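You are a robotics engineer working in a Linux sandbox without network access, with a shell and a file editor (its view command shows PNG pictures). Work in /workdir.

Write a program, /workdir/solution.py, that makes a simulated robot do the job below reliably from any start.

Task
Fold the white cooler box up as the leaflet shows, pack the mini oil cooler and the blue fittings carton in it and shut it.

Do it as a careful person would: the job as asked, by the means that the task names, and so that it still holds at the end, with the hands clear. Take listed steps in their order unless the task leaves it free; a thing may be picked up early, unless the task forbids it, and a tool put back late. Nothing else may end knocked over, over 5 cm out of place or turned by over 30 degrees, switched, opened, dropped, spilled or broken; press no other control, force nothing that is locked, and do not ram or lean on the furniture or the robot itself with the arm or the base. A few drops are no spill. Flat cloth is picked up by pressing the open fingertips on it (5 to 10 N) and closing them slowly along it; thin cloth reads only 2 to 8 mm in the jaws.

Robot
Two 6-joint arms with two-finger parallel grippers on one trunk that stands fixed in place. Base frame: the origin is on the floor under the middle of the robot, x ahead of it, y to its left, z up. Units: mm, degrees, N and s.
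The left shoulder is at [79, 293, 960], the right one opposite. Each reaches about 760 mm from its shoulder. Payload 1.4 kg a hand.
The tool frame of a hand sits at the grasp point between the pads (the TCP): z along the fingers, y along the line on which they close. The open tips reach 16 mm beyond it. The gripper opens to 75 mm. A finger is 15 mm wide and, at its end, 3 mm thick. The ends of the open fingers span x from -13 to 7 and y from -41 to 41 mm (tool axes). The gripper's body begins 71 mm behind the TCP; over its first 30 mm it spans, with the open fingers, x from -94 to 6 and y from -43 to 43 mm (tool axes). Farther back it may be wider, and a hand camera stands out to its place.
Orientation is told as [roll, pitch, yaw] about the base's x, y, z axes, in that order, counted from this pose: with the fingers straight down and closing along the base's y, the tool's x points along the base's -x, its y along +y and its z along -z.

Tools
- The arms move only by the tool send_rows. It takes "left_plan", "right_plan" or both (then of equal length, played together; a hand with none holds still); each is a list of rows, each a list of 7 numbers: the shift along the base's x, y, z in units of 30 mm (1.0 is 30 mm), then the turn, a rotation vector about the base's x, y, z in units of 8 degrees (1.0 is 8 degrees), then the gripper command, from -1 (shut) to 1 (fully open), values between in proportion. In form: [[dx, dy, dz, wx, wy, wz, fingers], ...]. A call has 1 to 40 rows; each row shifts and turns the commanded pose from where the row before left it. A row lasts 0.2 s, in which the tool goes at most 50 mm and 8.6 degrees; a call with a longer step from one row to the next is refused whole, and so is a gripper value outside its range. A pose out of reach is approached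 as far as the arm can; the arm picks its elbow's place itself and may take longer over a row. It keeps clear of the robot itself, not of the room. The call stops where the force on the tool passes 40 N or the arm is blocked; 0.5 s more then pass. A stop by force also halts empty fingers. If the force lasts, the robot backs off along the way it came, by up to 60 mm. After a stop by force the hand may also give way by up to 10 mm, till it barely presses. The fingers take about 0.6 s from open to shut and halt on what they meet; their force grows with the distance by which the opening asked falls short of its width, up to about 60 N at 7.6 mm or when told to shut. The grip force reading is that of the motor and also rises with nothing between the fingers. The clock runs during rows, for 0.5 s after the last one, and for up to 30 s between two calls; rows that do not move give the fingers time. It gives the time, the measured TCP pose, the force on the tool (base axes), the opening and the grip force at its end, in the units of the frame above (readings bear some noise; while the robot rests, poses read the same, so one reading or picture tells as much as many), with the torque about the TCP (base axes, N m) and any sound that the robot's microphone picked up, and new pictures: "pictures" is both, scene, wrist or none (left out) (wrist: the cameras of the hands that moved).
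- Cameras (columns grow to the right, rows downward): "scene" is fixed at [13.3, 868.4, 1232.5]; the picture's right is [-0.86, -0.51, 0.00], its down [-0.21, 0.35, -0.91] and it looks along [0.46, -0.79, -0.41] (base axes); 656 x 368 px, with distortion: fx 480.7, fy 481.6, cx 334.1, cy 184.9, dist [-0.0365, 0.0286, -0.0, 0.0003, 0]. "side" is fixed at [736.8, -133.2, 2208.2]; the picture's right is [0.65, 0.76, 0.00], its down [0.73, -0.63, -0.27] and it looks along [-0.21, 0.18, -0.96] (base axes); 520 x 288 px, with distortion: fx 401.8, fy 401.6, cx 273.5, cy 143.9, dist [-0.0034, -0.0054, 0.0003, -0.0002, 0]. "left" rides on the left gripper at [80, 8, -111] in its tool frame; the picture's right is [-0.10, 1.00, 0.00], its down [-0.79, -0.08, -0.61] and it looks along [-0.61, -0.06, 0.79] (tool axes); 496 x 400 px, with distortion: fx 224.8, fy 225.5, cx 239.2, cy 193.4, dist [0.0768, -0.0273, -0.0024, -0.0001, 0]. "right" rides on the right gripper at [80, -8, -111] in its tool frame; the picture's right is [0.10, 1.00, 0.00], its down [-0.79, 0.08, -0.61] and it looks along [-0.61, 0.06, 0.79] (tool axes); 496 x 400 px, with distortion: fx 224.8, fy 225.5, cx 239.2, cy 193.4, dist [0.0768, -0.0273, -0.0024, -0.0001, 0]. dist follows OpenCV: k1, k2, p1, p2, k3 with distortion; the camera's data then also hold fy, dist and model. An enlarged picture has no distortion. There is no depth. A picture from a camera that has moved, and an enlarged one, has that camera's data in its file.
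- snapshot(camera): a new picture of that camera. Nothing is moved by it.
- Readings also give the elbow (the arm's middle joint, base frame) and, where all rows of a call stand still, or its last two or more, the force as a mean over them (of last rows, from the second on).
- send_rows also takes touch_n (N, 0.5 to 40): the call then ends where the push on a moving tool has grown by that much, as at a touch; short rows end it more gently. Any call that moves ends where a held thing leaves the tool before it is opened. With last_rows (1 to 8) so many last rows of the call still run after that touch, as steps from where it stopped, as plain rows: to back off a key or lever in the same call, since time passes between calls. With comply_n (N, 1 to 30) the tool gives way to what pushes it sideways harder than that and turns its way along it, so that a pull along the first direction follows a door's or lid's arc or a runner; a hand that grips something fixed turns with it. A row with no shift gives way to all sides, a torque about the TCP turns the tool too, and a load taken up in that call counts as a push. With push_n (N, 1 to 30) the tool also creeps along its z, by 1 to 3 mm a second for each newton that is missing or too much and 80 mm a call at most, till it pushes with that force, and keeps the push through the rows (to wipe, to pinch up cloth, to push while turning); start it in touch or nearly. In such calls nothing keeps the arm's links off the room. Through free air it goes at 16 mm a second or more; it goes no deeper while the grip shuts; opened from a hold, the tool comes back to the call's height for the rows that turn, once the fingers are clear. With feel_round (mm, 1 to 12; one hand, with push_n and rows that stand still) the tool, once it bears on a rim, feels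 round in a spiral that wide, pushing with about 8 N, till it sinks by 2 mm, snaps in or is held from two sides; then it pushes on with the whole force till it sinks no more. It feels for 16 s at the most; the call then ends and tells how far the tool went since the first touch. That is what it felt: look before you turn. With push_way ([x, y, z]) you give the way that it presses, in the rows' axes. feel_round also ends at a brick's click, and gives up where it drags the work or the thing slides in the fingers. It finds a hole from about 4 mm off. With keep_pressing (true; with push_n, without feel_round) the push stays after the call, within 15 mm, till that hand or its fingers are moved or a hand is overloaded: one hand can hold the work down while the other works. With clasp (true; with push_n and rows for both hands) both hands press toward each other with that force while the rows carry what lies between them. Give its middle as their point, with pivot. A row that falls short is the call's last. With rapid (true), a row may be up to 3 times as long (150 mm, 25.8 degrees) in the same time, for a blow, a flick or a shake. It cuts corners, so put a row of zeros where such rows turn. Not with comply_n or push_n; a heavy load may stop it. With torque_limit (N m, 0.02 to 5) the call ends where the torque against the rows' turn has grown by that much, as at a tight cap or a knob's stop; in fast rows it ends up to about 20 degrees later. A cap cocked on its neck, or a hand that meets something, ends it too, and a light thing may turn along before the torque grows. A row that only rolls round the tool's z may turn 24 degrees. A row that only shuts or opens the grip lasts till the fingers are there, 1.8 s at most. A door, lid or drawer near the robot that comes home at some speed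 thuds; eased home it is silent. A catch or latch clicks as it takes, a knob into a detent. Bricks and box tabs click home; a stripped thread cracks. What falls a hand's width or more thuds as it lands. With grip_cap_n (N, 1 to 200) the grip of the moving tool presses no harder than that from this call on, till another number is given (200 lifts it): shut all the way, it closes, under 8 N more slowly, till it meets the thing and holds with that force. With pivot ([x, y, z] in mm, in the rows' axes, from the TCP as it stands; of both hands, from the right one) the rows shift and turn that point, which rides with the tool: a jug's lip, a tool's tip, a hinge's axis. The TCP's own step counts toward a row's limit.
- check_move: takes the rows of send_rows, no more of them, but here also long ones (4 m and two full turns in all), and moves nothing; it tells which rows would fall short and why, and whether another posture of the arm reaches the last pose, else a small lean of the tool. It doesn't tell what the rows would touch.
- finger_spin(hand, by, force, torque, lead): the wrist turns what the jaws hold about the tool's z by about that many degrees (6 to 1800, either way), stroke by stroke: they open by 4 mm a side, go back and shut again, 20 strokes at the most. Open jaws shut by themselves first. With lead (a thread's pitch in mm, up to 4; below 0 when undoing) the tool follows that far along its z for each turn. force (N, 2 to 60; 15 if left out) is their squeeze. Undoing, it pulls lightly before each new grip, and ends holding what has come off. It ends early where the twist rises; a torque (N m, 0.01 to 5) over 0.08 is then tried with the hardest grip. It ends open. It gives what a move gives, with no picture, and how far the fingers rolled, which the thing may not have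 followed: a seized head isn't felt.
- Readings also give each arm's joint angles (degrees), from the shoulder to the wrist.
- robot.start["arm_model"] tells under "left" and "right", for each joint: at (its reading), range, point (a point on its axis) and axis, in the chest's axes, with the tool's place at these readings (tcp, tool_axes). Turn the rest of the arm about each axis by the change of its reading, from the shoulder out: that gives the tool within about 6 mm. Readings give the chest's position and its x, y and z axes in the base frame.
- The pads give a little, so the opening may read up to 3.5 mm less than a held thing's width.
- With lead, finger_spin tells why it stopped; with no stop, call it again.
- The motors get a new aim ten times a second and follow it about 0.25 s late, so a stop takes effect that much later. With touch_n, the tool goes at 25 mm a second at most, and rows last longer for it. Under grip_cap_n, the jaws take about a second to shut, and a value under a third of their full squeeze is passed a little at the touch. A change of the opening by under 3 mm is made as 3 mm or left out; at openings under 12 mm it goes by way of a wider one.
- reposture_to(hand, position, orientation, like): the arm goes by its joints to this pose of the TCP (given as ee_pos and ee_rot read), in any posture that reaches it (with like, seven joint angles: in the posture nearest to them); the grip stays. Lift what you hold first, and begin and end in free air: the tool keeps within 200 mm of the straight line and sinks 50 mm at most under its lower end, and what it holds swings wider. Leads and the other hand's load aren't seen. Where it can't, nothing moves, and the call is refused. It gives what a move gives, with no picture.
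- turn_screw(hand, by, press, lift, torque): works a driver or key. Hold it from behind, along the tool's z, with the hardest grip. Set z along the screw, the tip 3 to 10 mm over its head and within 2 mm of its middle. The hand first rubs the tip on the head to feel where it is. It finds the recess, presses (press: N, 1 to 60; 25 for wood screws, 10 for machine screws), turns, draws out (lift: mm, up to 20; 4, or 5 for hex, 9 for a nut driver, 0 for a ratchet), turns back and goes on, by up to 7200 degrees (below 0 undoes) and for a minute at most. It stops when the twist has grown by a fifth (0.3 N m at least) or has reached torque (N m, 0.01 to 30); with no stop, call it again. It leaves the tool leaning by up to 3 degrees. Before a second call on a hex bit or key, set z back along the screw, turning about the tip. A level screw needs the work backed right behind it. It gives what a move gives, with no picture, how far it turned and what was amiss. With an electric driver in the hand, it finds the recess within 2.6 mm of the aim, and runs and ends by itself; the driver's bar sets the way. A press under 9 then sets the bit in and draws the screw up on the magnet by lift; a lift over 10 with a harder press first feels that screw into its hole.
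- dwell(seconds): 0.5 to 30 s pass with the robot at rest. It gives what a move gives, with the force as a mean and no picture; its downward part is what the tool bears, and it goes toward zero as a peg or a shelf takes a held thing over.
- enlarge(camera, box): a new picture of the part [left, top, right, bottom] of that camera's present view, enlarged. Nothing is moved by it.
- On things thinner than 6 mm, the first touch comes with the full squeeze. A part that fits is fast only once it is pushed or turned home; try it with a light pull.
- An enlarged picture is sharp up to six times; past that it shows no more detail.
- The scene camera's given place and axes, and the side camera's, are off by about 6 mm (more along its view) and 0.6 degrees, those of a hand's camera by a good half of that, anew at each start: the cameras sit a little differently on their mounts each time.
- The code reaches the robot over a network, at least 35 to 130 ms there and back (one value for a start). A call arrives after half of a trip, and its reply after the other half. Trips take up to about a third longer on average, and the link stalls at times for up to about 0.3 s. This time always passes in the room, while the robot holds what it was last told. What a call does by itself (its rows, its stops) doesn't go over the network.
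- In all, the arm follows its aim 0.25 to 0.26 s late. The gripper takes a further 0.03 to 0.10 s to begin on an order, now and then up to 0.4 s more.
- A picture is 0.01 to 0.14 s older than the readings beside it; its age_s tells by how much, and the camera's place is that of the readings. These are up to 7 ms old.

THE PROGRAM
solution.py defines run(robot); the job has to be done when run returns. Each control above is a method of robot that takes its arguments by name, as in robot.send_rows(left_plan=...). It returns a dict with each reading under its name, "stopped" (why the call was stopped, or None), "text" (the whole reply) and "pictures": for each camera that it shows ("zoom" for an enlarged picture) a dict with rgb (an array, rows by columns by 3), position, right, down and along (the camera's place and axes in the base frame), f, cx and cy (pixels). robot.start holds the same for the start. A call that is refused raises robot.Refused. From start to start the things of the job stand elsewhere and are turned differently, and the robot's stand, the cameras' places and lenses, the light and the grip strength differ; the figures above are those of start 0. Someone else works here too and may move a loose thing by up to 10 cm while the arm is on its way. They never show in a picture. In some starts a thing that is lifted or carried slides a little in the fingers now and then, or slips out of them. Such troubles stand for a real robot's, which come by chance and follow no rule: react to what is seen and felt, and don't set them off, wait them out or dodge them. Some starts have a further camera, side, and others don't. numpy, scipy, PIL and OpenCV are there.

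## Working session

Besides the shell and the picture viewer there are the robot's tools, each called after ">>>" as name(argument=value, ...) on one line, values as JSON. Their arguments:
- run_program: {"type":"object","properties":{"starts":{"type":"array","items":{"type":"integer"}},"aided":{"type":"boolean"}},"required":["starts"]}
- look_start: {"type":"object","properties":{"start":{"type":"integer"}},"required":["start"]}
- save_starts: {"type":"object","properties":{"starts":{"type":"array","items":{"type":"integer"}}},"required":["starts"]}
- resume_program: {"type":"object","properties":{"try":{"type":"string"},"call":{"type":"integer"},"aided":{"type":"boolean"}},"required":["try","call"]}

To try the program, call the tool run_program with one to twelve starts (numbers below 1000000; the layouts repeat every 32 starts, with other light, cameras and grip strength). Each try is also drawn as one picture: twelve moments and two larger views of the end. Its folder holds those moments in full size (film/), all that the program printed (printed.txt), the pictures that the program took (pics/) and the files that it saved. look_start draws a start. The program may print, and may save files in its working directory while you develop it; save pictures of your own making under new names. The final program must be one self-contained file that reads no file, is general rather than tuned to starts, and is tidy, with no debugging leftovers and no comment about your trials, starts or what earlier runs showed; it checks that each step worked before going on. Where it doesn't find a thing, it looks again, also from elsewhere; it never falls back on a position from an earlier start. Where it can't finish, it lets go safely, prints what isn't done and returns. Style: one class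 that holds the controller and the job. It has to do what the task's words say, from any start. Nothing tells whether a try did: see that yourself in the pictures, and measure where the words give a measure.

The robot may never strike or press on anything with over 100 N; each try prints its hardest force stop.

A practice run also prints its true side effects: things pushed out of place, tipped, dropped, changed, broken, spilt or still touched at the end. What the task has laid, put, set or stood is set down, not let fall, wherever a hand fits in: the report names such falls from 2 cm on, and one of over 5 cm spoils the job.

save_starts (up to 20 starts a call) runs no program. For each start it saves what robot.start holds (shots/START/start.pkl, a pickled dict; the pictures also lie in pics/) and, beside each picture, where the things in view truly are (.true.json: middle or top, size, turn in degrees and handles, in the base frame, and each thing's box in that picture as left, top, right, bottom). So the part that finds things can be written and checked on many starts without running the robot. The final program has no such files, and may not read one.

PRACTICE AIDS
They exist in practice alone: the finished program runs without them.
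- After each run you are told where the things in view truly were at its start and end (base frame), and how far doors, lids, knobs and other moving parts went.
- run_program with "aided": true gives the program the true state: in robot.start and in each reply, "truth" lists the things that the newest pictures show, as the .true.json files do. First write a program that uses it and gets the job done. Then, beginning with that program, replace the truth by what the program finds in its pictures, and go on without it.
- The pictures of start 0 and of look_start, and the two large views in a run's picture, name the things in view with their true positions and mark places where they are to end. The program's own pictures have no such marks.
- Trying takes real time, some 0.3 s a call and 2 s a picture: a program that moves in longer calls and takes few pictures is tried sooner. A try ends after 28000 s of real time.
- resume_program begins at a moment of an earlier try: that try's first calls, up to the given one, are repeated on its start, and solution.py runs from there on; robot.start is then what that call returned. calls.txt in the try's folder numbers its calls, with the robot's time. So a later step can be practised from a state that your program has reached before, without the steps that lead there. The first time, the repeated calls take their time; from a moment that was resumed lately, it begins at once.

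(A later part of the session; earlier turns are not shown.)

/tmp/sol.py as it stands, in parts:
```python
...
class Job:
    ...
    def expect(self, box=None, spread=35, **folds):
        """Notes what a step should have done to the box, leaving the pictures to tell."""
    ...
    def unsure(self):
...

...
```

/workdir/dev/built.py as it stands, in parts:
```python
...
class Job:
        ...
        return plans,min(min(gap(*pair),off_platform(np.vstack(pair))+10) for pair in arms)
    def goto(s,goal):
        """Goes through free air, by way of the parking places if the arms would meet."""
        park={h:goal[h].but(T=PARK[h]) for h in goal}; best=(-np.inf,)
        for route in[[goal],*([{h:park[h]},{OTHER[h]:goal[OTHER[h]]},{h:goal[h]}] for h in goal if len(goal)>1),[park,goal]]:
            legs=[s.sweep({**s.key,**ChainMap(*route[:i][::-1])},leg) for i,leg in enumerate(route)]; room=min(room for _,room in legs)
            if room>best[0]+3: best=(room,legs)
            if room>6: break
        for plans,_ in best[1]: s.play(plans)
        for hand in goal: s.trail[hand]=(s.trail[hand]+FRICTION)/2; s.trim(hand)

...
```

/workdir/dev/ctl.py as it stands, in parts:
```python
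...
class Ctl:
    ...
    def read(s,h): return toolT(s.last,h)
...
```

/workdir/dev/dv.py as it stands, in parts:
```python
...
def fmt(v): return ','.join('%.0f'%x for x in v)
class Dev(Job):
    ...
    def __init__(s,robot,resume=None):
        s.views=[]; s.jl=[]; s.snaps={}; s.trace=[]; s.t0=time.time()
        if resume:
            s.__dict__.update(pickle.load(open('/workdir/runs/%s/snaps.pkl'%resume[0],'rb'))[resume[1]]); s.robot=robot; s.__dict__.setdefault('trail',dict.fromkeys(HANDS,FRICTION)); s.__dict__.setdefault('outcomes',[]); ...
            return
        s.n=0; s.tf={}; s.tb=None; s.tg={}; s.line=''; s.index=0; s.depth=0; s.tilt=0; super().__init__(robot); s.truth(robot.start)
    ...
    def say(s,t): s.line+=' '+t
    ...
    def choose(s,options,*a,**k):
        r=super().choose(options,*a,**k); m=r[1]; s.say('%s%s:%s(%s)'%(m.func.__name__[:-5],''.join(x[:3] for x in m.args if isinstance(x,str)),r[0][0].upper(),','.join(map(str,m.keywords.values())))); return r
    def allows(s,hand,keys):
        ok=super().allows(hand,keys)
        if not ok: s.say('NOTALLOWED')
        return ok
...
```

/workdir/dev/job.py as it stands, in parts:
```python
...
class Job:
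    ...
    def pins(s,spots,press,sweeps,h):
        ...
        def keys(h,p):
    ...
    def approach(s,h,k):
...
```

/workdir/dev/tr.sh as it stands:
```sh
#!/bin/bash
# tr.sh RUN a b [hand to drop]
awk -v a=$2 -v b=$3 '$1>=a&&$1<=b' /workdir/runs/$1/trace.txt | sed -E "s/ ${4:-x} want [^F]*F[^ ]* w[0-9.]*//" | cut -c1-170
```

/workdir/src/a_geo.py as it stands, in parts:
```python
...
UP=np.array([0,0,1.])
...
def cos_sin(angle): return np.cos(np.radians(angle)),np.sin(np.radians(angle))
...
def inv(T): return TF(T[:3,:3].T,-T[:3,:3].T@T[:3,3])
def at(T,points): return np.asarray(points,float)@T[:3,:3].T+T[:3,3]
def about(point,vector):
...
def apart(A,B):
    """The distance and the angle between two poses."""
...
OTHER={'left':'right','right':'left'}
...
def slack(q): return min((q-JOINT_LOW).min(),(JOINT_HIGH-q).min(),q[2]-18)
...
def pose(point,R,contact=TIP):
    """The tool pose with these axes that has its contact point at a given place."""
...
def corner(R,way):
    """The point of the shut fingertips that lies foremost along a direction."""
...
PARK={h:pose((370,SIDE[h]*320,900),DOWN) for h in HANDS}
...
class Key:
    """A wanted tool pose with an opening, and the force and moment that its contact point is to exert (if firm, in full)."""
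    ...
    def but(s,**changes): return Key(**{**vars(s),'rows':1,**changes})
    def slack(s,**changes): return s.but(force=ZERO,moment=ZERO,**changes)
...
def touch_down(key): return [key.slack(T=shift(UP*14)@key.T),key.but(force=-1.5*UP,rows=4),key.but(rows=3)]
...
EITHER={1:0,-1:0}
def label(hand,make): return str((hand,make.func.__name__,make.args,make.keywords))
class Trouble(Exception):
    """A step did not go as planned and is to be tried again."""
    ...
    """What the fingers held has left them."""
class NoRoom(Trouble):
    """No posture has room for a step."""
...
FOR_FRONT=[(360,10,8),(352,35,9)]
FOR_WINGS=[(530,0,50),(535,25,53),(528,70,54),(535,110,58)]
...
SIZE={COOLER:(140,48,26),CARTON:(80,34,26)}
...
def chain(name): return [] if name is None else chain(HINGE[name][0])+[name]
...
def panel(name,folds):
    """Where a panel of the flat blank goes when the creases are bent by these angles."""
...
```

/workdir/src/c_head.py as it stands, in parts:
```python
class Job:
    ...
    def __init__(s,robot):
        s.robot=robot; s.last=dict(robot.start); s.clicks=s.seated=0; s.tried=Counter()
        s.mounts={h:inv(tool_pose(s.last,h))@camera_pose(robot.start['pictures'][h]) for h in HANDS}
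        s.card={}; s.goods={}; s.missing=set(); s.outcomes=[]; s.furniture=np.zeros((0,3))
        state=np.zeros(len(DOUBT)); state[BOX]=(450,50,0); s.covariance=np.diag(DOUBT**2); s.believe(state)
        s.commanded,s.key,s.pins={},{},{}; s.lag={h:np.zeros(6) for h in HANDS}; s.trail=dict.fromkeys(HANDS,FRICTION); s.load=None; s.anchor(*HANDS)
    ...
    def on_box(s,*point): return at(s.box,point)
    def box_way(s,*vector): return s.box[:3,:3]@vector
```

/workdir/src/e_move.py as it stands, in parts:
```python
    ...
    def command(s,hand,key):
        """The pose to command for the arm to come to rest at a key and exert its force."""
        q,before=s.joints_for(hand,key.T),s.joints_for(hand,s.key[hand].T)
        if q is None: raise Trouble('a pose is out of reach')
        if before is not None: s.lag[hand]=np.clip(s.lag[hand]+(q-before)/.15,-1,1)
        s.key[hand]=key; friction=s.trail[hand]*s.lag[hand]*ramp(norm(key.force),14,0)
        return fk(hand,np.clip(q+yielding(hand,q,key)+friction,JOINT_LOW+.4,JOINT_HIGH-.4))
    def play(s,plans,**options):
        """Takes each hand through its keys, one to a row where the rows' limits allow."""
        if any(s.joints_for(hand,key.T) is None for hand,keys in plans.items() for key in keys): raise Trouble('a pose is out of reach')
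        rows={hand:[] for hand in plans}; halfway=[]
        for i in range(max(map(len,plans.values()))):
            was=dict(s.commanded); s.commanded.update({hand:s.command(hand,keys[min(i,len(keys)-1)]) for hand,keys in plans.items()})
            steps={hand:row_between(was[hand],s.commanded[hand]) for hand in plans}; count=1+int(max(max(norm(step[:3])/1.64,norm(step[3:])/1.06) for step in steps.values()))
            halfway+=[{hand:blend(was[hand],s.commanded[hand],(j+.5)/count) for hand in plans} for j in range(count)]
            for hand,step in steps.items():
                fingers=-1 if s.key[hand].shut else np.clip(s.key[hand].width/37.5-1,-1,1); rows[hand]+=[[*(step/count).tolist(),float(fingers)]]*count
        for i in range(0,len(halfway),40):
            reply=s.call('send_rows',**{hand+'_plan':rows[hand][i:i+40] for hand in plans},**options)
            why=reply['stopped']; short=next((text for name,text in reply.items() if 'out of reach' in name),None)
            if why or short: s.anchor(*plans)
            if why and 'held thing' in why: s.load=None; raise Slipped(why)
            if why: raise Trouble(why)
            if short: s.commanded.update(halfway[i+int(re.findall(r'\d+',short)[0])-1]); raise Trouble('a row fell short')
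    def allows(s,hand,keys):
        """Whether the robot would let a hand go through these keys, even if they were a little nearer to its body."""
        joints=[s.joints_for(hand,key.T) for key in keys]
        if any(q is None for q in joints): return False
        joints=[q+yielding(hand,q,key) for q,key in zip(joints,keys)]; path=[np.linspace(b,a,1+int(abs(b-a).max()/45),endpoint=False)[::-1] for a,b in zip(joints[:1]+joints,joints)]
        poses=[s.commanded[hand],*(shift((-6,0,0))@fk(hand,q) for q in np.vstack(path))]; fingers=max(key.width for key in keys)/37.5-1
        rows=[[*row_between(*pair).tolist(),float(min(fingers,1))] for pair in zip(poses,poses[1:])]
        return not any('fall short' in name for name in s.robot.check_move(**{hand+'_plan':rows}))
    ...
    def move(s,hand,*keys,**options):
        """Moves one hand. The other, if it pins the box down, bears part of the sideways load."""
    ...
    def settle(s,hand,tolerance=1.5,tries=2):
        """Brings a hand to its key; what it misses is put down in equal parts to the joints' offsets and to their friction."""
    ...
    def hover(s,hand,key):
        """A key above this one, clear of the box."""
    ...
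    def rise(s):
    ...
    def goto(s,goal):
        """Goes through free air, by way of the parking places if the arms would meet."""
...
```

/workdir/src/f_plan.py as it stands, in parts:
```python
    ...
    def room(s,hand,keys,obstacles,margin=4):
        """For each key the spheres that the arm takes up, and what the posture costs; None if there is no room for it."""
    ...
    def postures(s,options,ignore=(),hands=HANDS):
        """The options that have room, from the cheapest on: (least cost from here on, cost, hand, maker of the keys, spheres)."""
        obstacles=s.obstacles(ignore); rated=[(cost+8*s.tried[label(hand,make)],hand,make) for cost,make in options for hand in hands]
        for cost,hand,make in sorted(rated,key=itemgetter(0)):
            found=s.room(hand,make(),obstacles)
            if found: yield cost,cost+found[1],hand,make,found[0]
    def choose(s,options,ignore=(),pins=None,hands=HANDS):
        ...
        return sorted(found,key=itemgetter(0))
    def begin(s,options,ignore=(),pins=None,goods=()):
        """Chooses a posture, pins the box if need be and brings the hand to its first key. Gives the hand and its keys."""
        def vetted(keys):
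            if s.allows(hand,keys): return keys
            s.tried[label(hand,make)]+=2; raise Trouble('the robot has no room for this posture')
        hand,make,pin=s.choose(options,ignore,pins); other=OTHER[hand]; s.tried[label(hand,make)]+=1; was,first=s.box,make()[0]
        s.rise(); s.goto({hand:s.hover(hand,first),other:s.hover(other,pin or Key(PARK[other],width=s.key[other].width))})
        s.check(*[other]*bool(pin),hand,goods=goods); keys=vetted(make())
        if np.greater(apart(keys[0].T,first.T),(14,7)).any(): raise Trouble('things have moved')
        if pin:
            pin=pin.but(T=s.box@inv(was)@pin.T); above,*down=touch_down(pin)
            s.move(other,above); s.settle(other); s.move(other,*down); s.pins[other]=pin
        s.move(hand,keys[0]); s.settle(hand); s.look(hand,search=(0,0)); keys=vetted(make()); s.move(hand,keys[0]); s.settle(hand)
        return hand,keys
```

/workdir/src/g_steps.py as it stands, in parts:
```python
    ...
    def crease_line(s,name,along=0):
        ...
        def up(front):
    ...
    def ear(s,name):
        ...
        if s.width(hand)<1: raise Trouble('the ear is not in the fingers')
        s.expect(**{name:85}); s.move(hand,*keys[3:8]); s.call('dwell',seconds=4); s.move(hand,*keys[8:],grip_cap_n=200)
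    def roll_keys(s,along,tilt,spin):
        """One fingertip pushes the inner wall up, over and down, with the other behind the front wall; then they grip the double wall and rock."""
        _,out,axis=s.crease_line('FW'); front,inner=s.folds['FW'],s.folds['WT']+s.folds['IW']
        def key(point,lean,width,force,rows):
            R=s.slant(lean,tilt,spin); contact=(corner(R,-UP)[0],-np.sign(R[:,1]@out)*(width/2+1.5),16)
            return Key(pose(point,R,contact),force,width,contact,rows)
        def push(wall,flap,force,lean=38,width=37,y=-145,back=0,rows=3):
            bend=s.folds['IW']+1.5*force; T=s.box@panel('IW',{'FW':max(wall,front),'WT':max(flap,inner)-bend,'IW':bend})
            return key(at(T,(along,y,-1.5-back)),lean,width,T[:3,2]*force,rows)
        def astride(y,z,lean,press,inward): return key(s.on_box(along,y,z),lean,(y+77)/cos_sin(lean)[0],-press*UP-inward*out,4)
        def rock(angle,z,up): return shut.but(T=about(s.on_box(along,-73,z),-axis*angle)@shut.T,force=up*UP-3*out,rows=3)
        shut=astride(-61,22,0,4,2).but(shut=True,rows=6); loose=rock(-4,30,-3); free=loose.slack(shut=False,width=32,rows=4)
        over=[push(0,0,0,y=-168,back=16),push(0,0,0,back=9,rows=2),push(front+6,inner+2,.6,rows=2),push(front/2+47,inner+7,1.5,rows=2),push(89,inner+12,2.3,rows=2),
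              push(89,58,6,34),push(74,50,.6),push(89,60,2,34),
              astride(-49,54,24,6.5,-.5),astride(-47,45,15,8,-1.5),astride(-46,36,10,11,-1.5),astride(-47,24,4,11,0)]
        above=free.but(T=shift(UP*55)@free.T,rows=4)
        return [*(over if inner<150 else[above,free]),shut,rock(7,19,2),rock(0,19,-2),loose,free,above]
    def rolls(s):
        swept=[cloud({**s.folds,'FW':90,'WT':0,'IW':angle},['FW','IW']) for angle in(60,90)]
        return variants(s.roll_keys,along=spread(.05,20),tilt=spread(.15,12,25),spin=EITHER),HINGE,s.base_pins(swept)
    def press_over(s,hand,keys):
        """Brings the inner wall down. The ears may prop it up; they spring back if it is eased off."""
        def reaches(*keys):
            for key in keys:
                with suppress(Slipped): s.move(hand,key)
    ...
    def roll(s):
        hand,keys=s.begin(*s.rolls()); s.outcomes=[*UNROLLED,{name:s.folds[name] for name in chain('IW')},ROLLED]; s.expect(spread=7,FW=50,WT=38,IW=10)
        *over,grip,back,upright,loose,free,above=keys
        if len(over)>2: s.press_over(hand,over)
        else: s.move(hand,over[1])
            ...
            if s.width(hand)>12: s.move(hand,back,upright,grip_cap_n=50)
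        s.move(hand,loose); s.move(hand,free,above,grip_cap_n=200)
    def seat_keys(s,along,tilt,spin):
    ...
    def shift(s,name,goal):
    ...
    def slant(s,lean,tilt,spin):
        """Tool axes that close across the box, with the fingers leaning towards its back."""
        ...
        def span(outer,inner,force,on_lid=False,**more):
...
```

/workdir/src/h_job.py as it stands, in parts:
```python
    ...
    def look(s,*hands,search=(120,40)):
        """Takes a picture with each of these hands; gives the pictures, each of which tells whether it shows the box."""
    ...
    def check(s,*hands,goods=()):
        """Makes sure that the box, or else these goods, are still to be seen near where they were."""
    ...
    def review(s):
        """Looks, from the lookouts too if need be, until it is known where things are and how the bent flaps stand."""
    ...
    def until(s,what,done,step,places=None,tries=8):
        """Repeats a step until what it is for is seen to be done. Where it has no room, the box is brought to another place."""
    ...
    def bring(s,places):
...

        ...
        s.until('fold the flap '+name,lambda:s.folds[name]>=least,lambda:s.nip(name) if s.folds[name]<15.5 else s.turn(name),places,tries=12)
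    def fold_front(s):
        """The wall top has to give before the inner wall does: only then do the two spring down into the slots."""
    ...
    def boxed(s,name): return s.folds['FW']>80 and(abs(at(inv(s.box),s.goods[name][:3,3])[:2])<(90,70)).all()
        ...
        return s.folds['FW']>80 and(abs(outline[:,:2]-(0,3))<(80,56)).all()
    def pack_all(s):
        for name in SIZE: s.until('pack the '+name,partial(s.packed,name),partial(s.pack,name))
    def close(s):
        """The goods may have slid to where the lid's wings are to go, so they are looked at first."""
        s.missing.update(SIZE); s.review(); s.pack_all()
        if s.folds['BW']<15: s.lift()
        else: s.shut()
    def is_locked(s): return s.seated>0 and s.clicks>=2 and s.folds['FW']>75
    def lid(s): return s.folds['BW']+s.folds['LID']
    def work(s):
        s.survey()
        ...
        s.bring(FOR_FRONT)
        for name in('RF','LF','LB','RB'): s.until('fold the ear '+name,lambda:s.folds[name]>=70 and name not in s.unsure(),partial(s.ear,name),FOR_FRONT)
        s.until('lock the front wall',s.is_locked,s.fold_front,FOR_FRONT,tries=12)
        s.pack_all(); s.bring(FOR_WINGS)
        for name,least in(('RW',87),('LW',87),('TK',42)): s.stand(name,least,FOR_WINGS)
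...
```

```bash
cd /workdir; bash dev/tr.sh 083_start16 262 272 | cut -c1-210; echo; bash dev/tr.sh 083_start2 245 253 | cut -c1-210; echo; bash dev/tr.sh 083_start0 306 318 | cut -c1-210; echo; bash dev/tr.sh 083_start16 20 28 | cut -c1-260;  bash dev/tr.sh 083_start16 106 112 | cut -c1-260
```

```text
263 t462 l want 103,102,57 at 103,100,57 F-1,-1,1 w30.1 r want -0,-94,1 at -6,-98,-0 F0,-1,-13 w0.0 |  B349,44,9 t0
264 t463 l want 103,102,57 at 105,101,58 F-2,2,1 w30.1 |  B349,44,9 t0
265 t464 l want 103,102,57 at 103,101,57 F-0,1,0 w30.1 |  B349,44,9 t0
266 t465 l want 102,102,28 at 100,105,26 F2,-1,-0 w30.1 r want -0,-94,1 at -6,-98,-0 F0,-1,-13 w0.0 |  B349,44,9 t0
267 t467 l want 101,102,28 at 101,102,28 F-1,1,-0 w2.4 r want -0,-94,1 at -7,-98,-0 F0,-0,-12 w0.0 |  B349,44,9 t0
268 t473 l want 75,37,28 at 53,48,29 F1,-2,-3 w3.1 r want -0,-94,1 at -4,-101,-1 F-1,0,-12 w0.0 | RS86 RB133 B341,39,17 t0
270 t481 l want 57,71,59 at 60,70,57 F1,0,1 w20.3 r want -0,-94,1 at -4,-101,-1 F1,1,-13 w0.0 | RS82 RB78 B344,39,15 t0
271 t483 l want 57,71,71 at 60,70,69 F-0,0,1 w20.3 r want -0,-94,70 at 2,-95,74 F-0,-0,2 w0.0 |  B344,40,15 t0

245 t452 l want 117,94,56 at 119,94,56 F-0,0,-1 w30.0 r want -0,-94,1 at -4,-99,-0 F3,1,-14 w0.0 |  B353,32,7 t0
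247 t454 l want 117,94,56 at 118,93,56 F2,-2,0 w30.0 r want -0,-94,1 at -4,-99,0 F3,1,-14 w0.0 |  B353,32,7 t0
248 t455 l want 116,94,27 at 116,94,27 F-0,0,0 w30.0 r want -0,-94,1 at -4,-99,-0 F3,1,-14 w0.0 |  B353,32,7 t0
249 t457 l want 115,94,28 at 115,94,27 F-2,1,0 w2.2 r want -0,-94,1 at -5,-99,-0 F2,2,-15 w0.0 |  B353,32,7 t0
250 t464 l want 75,37,28 at 72,38,27 F-0,-1,-2 w2.5 r want -0,-94,1 at -4,-99,-0 F3,1,-13 w0.0 | RS90 RB148 B353,32,7 t0
252 t472 l want 57,71,59 at 57,71,58 F-1,1,1 w20.0 r want -0,-94,1 at -4,-98,-0 F2,2,-14 w0.0 | RB86 B353,32,7 t0
253 t474 l want 57,71,70 at 57,71,70 F-1,0,0 w20.0 r want -0,-94,70 at 2,-94,70 F-1,-1,1 w0.0 |  B353,33,7 t0

306 t569 l want 115,94,57 at 115,96,55 F-1,1,0 w30.0 |  B356,42,11 t0
307 t570 l want 115,94,57 at 113,96,56 F2,-1,-0 w30.0 |  B356,42,11 t0
309 t571 l want 115,94,57 at 113,97,56 F1,-0,0 w30.0 r want -0,-94,1 at -6,-96,-1 F1,-1,-11 w0.0 |  B356,42,11 t0
310 t572 l want 115,94,57 at 118,92,59 F2,-2,-0 w30.0 |  B356,42,11 t0
311 t573 l want 115,94,57 at 118,93,59 F1,-0,0 w30.0 |  B356,42,11 t0
312 t574 l want 115,94,28 at 118,93,30 F-1,-1,-1 w30.0 r want -0,-94,1 at -6,-96,-1 F0,-1,-11 w0.0 |  B356,42,11 t0
313 t576 l want 115,94,28 at 116,94,28 F-1,2,0 w2.1 r want -0,-94,1 at -6,-97,-1 F1,-1,-11 w0.0 |  B356,42,11 t0
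314 t582 l want 75,37,28 at 73,37,28 F-2,-0,-2 w2.3 r want -0,-94,1 at -6,-96,-1 F0,0,-12 w0.0 | RB148 B356,42,11 t0
316 t590 l want 57,71,59 at 55,72,57 F-1,1,2 w20.4 r want -0,-94,1 at -6,-96,-1 F-1,-0,-11 w0.0 | RB86 B356,42,11 t0
317 t592 l want 57,71,70 at 54,72,68 F0,1,0 w20.4 r want -0,-94,70 at 2,-94,72 F1,1,1 w0.0 |  B357,42,11 t0

21 t27 l want -105,195,68 at -106,195,71 F-0,3,-0 w0.0 r want 115,-0,65 at 114,4,70 F0,-2,-0 w0.0 |  B476,266,-44 t0
24 t30 l want -219,204,1 at -220,201,2 F1,1,-14 w0.0 r want 72,168,2 at 76,163,-3 F1,2,-8 w0.0 |  B476,266,-44 t0
25 STOPTEXT time: 35.5 | left_ee_pos: [558.8, 365.1, 760.2] | left_ee_rot: [-10.4, -8.3, 58.2] | left_wrist_force: [-0.2, 0.0, -0.3] | left_moment: [0.01, -0.02, 0.0] | l
25 t36 l want -105,195,1 at -100,200,5 F0,0,0 w0.0 r want 115,-0,2 at 118,10,6 F0,0,-0 w0.0 |  B430,218,-66 t0
26 t38 l want -103,198,68 at -99,193,62 F-1,1,1 w11.5 |  B429,219,-65 t0
27 t40 r want 129,-0,68 at 132,-13,57 F0,1,1 w12.2 |  B428,218,-65 t0
106 t174 l want 85,0,13 at 84,-1,14 F-0,-0,-0 w57.7 |  B385,224,-103 t0
107 t175 l want 85,0,13 at 85,-0,13 F0,1,-1 w57.7 |  B385,224,-103 t0
108 t177 l want 85,0,1 at 86,-0,-1 F1,0,-21 w57.7 |  B385,224,-103 t0
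109 STOPTEXT time: 182.5 | left_ee_pos: [363.5, 139.1, 766.1] | left_ee_rot: [-47.4, 3.7, -9.9] | left_wrist_force: [-0.8, -0.7, 1.0] | left_moment: [-0.04, 0.04, -0.03] 
109 t182 l want 86,-0,2 at 79,-2,-7 F-1,1,-1 w0.0 | RS20 B386,226,-103 t0
110 t185 l want 79,-1,70 at 72,3,61 F-0,-2,1 w11.9 |  B387,227,-103 t0
112 t188 l want 61,-55,239 at 53,-54,232 F-0,1,1 w74.9 r want 390,28,239 at 388,32,236 F0,-0,0 w74.9 |  B387,227,-103 t0
```

```bash
cd /workdir; bash dev/tr.sh 082_start0 366 390 l | cut -c1-170; tail -3 runs/082_start0/printed.txt | cut -c1-200; bash dev/tr.sh 078_start3 1 999 l | grep -B12 -m1 "does not go" | cut -c1-170 | tail -3; grep -o "\b[RL][SF]-\?[0-9]\+" runs/082_start0/trace.txt | tail -40 | tr '\n' ' '
```

```text
366 t640 r want 20,-150,62 at 21,-149,62 F-1,0,-1 w37.4 |  B355,41,11 t0
367 t641 r want 20,-150,62 at 17,-150,59 F-3,0,2 w37.4 |  B355,41,11 t0
368 t642 r want 20,-150,62 at 20,-151,62 F-0,-1,1 w37.4 |  B355,41,11 t0
370 t643 r want 20,-150,62 at 21,-150,62 F0,0,0 w37.4 |  B355,41,11 t0
371 t644 r want 20,-131,46 at 20,-132,47 F1,1,-1 w37.4 |  B355,41,11 t0
372 t646 r want 20,-117,57 at 18,-117,54 F-1,1,1 w37.4 | FW44 WT13 IW8 B355,41,11 t0
373 t646 r want 20,-91,70 at 18,-91,68 F-0,2,1 w37.2 | FW67 WT16 IW9 B355,41,11 t0
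374 t648 r want 20,-61,71 at 18,-65,68 F1,3,0 w37.2 | LF89 FW86 WT20 IW11 RF-61 B355,41,11 t0
375 t649 r want 20,-51,63 at 18,-56,63 F3,4,-5 w37.4 | LF90 FW90 WT30 IW17 RF-70 B355,41,11 t0
376 t650 r want 20,-49,54 at 17,-55,59 F2,1,-7 w30.7 | WT36 IW19 B355,41,11 t0
377 t652 r want 20,-47,45 at 17,-53,46 F2,0,-8 w30.7 | LS87 FW85 WT77 RS86 RF-55 B355,41,11 t0
378 t653 r want 20,-46,36 at 17,-54,40 F1,-0,-12 w30.7 | LS90 FW84 WT91 IW21 RF-51 B356,41,11 t0
379 t654 r want 20,-47,24 at 18,-53,39 F3,1,-14 w30.4 | IW23 RF-52 B356,41,11 t0
380 t656 r want 20,-49,57 at 19,-52,57 F0,2,1 w42.2 | LS86 WT68 IW13 RS84 RF-51 B356,41,11 t0
381 t658 | RF-49 B356,42,11 t0
382 t660 r want 20,-49,111 at 22,-51,110 F0,0,0 w42.4 | FW49 WT50 IW10 RF-44 B348,77,12 t0
383 t665 r want -71,-194,239 at -70,-195,240 F-2,-0,-1 w75.0 |  B348,77,12 t0
388 t677 r want -75,-229,239 at -75,-230,239 F-1,-1,-1 w75.0 |  B348,77,12 t0
 UNFINISHED Unfinished('lock the front wall') t994 real 1714
LS87 RS86 RF-55 LS90 RF-51 RF-52 LS86 RS84 RF-51 RF-49 RF-44 RS84 RF-44 LS90 LF89 LF92 LS86 LF88 RF-44 RF-45 LS87 RF-44 LS90 LF93 LS86 LF89 RF-47 RF-44 RF-44 LS87 LS90 LF92 LS86 LF88 RF-44 RF-44 RF-44 RF-44 RF-44 RF-44 
```

```bash
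cd /workdir; cat > /tmp/e5.py <<'EOF'
import sys; sys.path.insert(0,'dev'); from ed import *
span('src/g_steps.py',"    def roll_keys(s,along,tilt,spin):","    def rolls(s):",
'''    def roll_keys(s,along,tilt,spin):
        """One fingertip pushes the inner wall up, over and down, with the other behind the front wall; then they grip the double wall and rock.

        An inner wall that already hangs over gives no hold to push on, so the other fingertip first stands the front wall up."""
        _,out,axis=s.crease_line('FW'); front,inner=s.folds['FW'],s.folds['WT']+s.folds['IW']; hangs=inner>78
        def key(point,lean,width,force,rows):
            R=s.slant(lean,tilt,spin); contact=(corner(R,-UP)[0],-np.sign(R[:,1]@out)*(width/2+1.5),16)
            return Key(pose(point,R,contact),force,width,contact,rows)
        def push(wall,flap,force,lean=38,y=-145,back=0,rows=2):
            bend=s.folds['IW']+1.5*force; T=s.box@panel('IW',{'FW':max(wall,front),'WT':max(flap,inner)-bend,'IW':bend})
            return key(at(T,(along,y,-1.5-back)),lean,37,T[:3,2]*force,rows)
        def behind(wall,force,back=0,away=0,lean=38,width=66):
            wall=max(wall,front); T=s.box@panel('FW',{'FW':wall}); cos,sin=cos_sin(lean); depth=min(11,wall/2.2); back+=depth*max(0,cos_sin(wall+lean-90)[1])
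            tip=at(T,(along,-118,-1.5))+s.box_way(0,sin,-cos)*(depth-away)+s.box_way(0,cos,sin)*(width+1.5-back)
            return key(tip,lean,width,T[:3,2]*force,3)
        def astride(y,z,lean,press,inward): return key(s.on_box(along,y,z),lean,(y+77)/cos_sin(lean)[0],-press*UP-inward*out,4)
        def rock(angle,z,up): return shut.but(T=about(s.on_box(along,-73,z),-axis*angle)@shut.T,force=up*UP-3*out,rows=3)
        shut=astride(-61,22,0,4,2).but(shut=True,rows=6); loose=rock(-4,30,-3); free=loose.slack(shut=False,width=32,rows=4); above=free.but(T=shift(UP*55)@free.T,rows=4)
        if hangs: up=[behind(0,0,7,30),behind(0,0,7),behind(front+6,1),behind(front/2+47,3),behind(89,5),behind(90,5,lean=28,width=36),behind(74,2),behind(89,5)]
        else: up=[push(0,0,0,y=-168,back=16),push(0,0,0,back=9),push(front+6,inner+2,.6),push(front/2+47,inner+7,1.5),push(89,inner+12,2.3),
                  push(89,58,6,34,rows=3),push(74,50,.6,rows=3),push(89,60,2,34,rows=3)]
        down=[astride(-49,54-8*hangs,24,6.5-3*hangs,4*hangs-.5),astride(-47,45-4*hangs,15,8,4*hangs-1.5),astride(-46,36,10,11,2*hangs-1.5),astride(-47,24,4,11,0)]
        return [*(up+down if inner<150 else[above,free]),shut,rock(7,19,2),rock(0,19,-2),rock(-6,30,-8),rock(-12,30,-8),loose,free,above]
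''')
sub('src/g_steps.py',("*over,grip,back,upright,loose,free,above=keys","*over,grip,back,upright,forth,further,loose,free,above=keys"),
 ("        s.move(hand,loose); s.move(hand,free,above","        for key in(forth,further):\n            if s.clicks<2: s.move(hand,key,grip_cap_n=40)\n        s.move(hand,loose); s.move(hand,free,above"),
 ("s.expect(**{name:85}); s.move(hand,*keys[3:8])","s.expect(**{name:85}); s.tried[name]+=1; s.move(hand,*keys[3:8])"))
sub('src/a_geo.py',('''class NoRoom(Trouble):''','''class Short(Trouble):
    """The robot does not go to a pose."""
class NoRoom(Trouble):'''),
 ("def label(hand,make): return str((hand,make.func.__name__,make.args,make.keywords))",
  "def label(hand,make): return str((hand,make.func.__name__,[a for a in make.args if isinstance(a,str)],make.keywords))"))
s=open('src/e_move.py').read().replace("raise Trouble('a pose is out of reach')","raise Short('a pose is out of reach')").replace("raise Trouble('a row fell short')","raise Short('a row fell short')").replace("shift((-6,0,0))","shift((-4,0,0))"); open('src/e_move.py','w').write(s)
sub('src/c_head.py',("s.tried=Counter()","s.tried=Counter(); s.barred={}"))
sub('src/f_plan.py',("""            found=s.room(hand,make(),obstacles)
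            if found: yield""","""            keys=make(); barred=s.barred.get(label(hand,make)); found=(barred is None or apart(barred,keys[0].T)[0]>12) and s.room(hand,keys,obstacles)
            if found: yield"""))
s=open('src/f_plan.py').read(); s=s[:s.index("    def begin(s,")]+'''    def approach(s,hand,make,pin,goods):
        """Pins the box if need be and brings a hand to its first key, looking on the way. Gives its keys."""
        def vetted(keys):
            if not s.allows(hand,keys): raise Short('the robot has no room for this posture')
            return keys
        other,was,first=OTHER[hand],s.box,make()[0]
        s.rise(); s.goto({hand:s.hover(hand,first),other:s.hover(other,pin or Key(PARK[other],width=s.key[other].width))})
        s.check(*[other]*bool(pin),hand,goods=goods); keys=make()
        if np.greater(apart(keys[0].T,first.T),(14,7)).any(): raise Trouble('things have moved')
        vetted(keys)
        if pin:
            pin=pin.but(T=s.box@inv(was)@pin.T); above,*down=touch_down(pin)
            s.move(other,above); s.settle(other); s.move(other,*down); s.pins[other]=pin
        s.move(hand,keys[0]); s.settle(hand); s.look(hand,search=(0,0)); keys=vetted(make()); s.move(hand,keys[0]); s.settle(hand)
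        return keys
    def begin(s,options,ignore=(),pins=None,goods=()):
        """Takes up the best posture that the robot allows. Gives the hand and its keys."""
        for _ in range(8):
            hand,make,pin=s.choose(options,ignore,pins); s.tried[label(hand,make)]+=1
            try: return hand,s.approach(hand,make,pin,goods)
            except Short: s.barred[label(hand,make)]=make()[0].T
        raise NoRoom
'''; open('src/f_plan.py','w').write(s)
sub('src/h_job.py',("""        for name in('RF','LF','LB','RB'): s.until('fold the ear '+name,lambda:s.folds[name]>=70 and name not in s.unsure(),partial(s.ear,name),FOR_FRONT)
""","""        for name in('RF','LF','LB','RB'): s.until('fold the ear '+name,partial(s.is_in,name),partial(s.ear,name),FOR_FRONT,tries=10)
"""),
 ("    def fold_front(s):",'''    def is_in(s,ear):
        """An ear that sticks out over a wall's crease would jam that wall."""
        return ear not in s.unsure() and s.folds[ear]>=84-1.5*s.tried[ear]
    def fold_front(s):'''),
 ("""        s.missing.update(SIZE); s.review(); s.pack_all()
""","""        s.missing.update(SIZE); s.review()
        for name in SIZE:
            with suppress(*[Unfinished]*int(s.boxed(name))): s.stow(name)
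"""),
 ("""    def pack_all(s):
        for name in SIZE: s.until('pack the '+name,partial(s.packed,name),partial(s.pack,name))
""","""    def stow(s,name): s.until('pack the '+name,partial(s.packed,name),partial(s.pack,name))
"""),
 ("        s.pack_all(); s.bring(FOR_WINGS)","        for name in SIZE: s.stow(name)\n        s.bring(FOR_WINGS)"))
sub('dev/dv.py',("s.__dict__.setdefault('seated',0);","s.__dict__.setdefault('seated',0); s.__dict__.setdefault('barred',{});"))
EOF
python3 /tmp/e5.py && python3 dev/build.py; cat > dev/rk.py <<'EOF'
from dv import *
import matplotlib; matplotlib.use('Agg'); import matplotlib.pyplot as P
EOF
python3 -c "import matplotlib" 2>&1 | tail -1; cd dev; cat > rk.py <<'EOF'
from dv import *
for run,n in(('083_start0',408),('083_start2',405),('083_start2',492)):
    s=Dev(None,(run,n)); hand,make,pin=s.choose(*s.rolls()); print(s.line,fmt([s.folds[k] for k in chain('IW')]))
    for k in make()[:13]:
        T=inv(s.box)@k.T; a,b=sorted((at(T,(0,g*k.width/2,16)) for g in(1,-1)),key=lambda p:p[1]); print('  outer',fmt(a[1:]),'inner',fmt(b[1:]),'F',fmt((k.force@s.box[:3,:3])[1:]),end=';')
    print()
EOF
OMP_NUM_THREADS=1 python3 rk.py
```

```text
ModuleNotFoundError: No module named 'matplotlib'
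 roll:R(20,0,-1) 51,59,56
  outer -119,46 inner -67,87 F 0,0;  outer -101,22 inner -49,63 F 0,0;  outer -92,29 inner -40,70 F 1,1;  outer -83,33 inner -31,73 F 3,1;  outer -72,34 inner -20,74 F 5,0;  outer -72,34 inner -41,51 F 5,0;  outer -82,33 inner -30,74 F 2,1;  outer -72,34 inner -20,74 F 5,0;  outer -78,33 inner -50,45 F 4,-4;  outer -78,33 inner -48,41 F 3,-8;  outer -78,30 inner -47,36 F 0,-11;  outer -78,22 inner -48,24 F 0,-11;  outer -78,22 inner -62,22 F 2,-4;
 roll:R(20,0,-1) 20,48,59
  outer -134,27 inner -82,67 F 0,0;  outer -116,3 inner -64,44 F 0,0;  outer -107,10 inner -55,51 F 0,1;  outer -92,29 inner -40,69 F 3,2;  outer -72,34 inner -20,74 F 5,0;  outer -72,34 inner -41,51 F 5,0;  outer -82,33 inner -30,74 F 2,1;  outer -72,34 inner -20,74 F 5,0;  outer -78,33 inner -50,45 F 4,-4;  outer -78,33 inner -48,41 F 2,-8;  outer -78,30 inner -47,36 F 0,-11;  outer -78,22 inner -48,24 F 0,-11;  outer -78,22 inner -62,22 F 2,-4;
 roll:R(20,0,-1) 24,43,45
  outer -132,28 inner -80,69 F 0,0;  outer -113,5 inner -61,45 F 0,0;  outer -106,13 inner -54,54 F 1,1;  outer -91,30 inner -39,70 F 3,2;  outer -72,34 inner -20,74 F 5,0;  outer -72,34 inner -41,51 F 5,0;  outer -82,33 inner -30,74 F 2,1;  outer -72,34 inner -20,74 F 5,0;  outer -78,33 inner -50,45 F 3,-4;  outer -78,33 inner -48,41 F 2,-8;  outer -78,30 inner -47,36 F 0,-11;  outer -78,22 inner -48,24 F 0,-11;  outer -78,22 inner -62,22 F 2,-4;
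```

```bash
cd /workdir; cat > /tmp/e6.py <<'EOF'
import sys; sys.path.insert(0,'dev'); from ed import *
sub('src/a_geo.py',("[a for a in make.args if isinstance(a,str)],make.keywords","make.args,make.keywords"))
sub('src/f_plan.py',("barred=s.barred.get(label(hand,make));","barred=s.barred.get((hand,str(make.keywords)));"),("except Short: s.barred[label(hand,make)]=","except Short: s.barred[hand,str(make.keywords)]="))
sub('src/h_job.py',("            with suppress(*[Unfinished]*int(s.boxed(name))): s.stow(name)\n","            try: s.stow(name)\n            except Unfinished:\n                if not s.boxed(name): raise\n"))
sub('dev/dv.py',("    def allows(s,hand,keys):","    def goto(s,goal):\n        try: super().goto(goal)\n        except Short: s.say('GOTOSHORT'); raise\n    def allows(s,hand,keys):"))
EOF
python3 /tmp/e6.py && python3 dev/build.py; cat > dev/e10.py <<'EOF'
from dv import *
class X(Dev):
    def __init__(s,robot,resume=None): super().__init__(robot,resume); s.did=set()
    def roll_keys(s,along,tilt,spin):
        keys=super().roll_keys(along,tilt,spin)
        if 'roll' not in s.did: keys[-7:-2]=[keys[-8].but(rows=1)]*5
        return keys
    def roll(s):
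        super().roll(); s.did.add('roll')
EOF
printf "import sys; sys.path.insert(0,'/workdir/dev')\nfrom e10 import *\ndef run(robot): go(robot,cls=X,stop=1300,rescue=False)\n" > solution.py; cd dev;  OMP_NUM_THREADS=1 timeout 500 python3 dry2.py 5 7 2>&1 | tail -12| cut -c1-900
```

```text
5: >(355, 75, -50) >(375, 90, -102) >(355, 75, -50) slide nipRS:R2 turnRS:R2 >(375, 90, -102) carry:L0 nipLS:L0 turnLS:L2 >(352, 35, 9) carry:R2 earRF:R0 earLF:R4 earLB:R0 earRB:L0 nipWT:R2 hoistWT:R7 roll:R1 seat:L0 shiftmi:R0 shiftbl:R0 >(528, 70, 54) carry:L1 nipRW:L0 turnRW:L7 nipLW:L0 turnLW:L3 nipTK:L6 turnTK:L7 >(410, 50, 10) carry:R0 liftTK:L2 push:L0 tuck:R1 stop:L0 | 284 calls 119 pics sim 698 cpu 66
7: >(355, 75, -50) >(365, 150, -90) slide nipLS:L0 turnLS:L2 >(380, 215, -105) carry:L0 nipRS:L0 turnRS:L2 >(352, 35, 9) shiftmi:R4 shiftbl:R0 carry:R2 earRF:R0 earLF:R4 earLB:R0 earRB:L0 nipWT:R2 hoistWT:R9 roll:R1 seat:L0 shiftmi:R4 shiftbl:R0 >(528, 70, 54) carry:L1 nipRW:L0 turnRW:L6 nipLW:L0 turnLW:L3 nipTK:L6 turnTK:L6 >(410, 50, 10) carry:R0 liftTK:L2 push:L0 tuck:R1 stop:L0 | 301 calls 121 pics sim 721 cpu 68
```

```bash
cd /workdir; cat > dev/e10.py <<'EOF'
from dv import *
class X(Dev):
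    def __init__(s,robot,resume=None): super().__init__(robot,resume); s.did=set()
    def roll_keys(s,along,tilt,spin):
        keys=super().roll_keys(along,tilt,spin)
        if 'roll' not in s.did: keys[-5:-2]=[keys[-7].but(rows=2),keys[-7].but(rows=1),keys[-6].but(force=2*UP,rows=2)]
        return keys
    def roll(s):
        super().roll(); s.did.add('roll')
EOF
```

```text
(no output)
```

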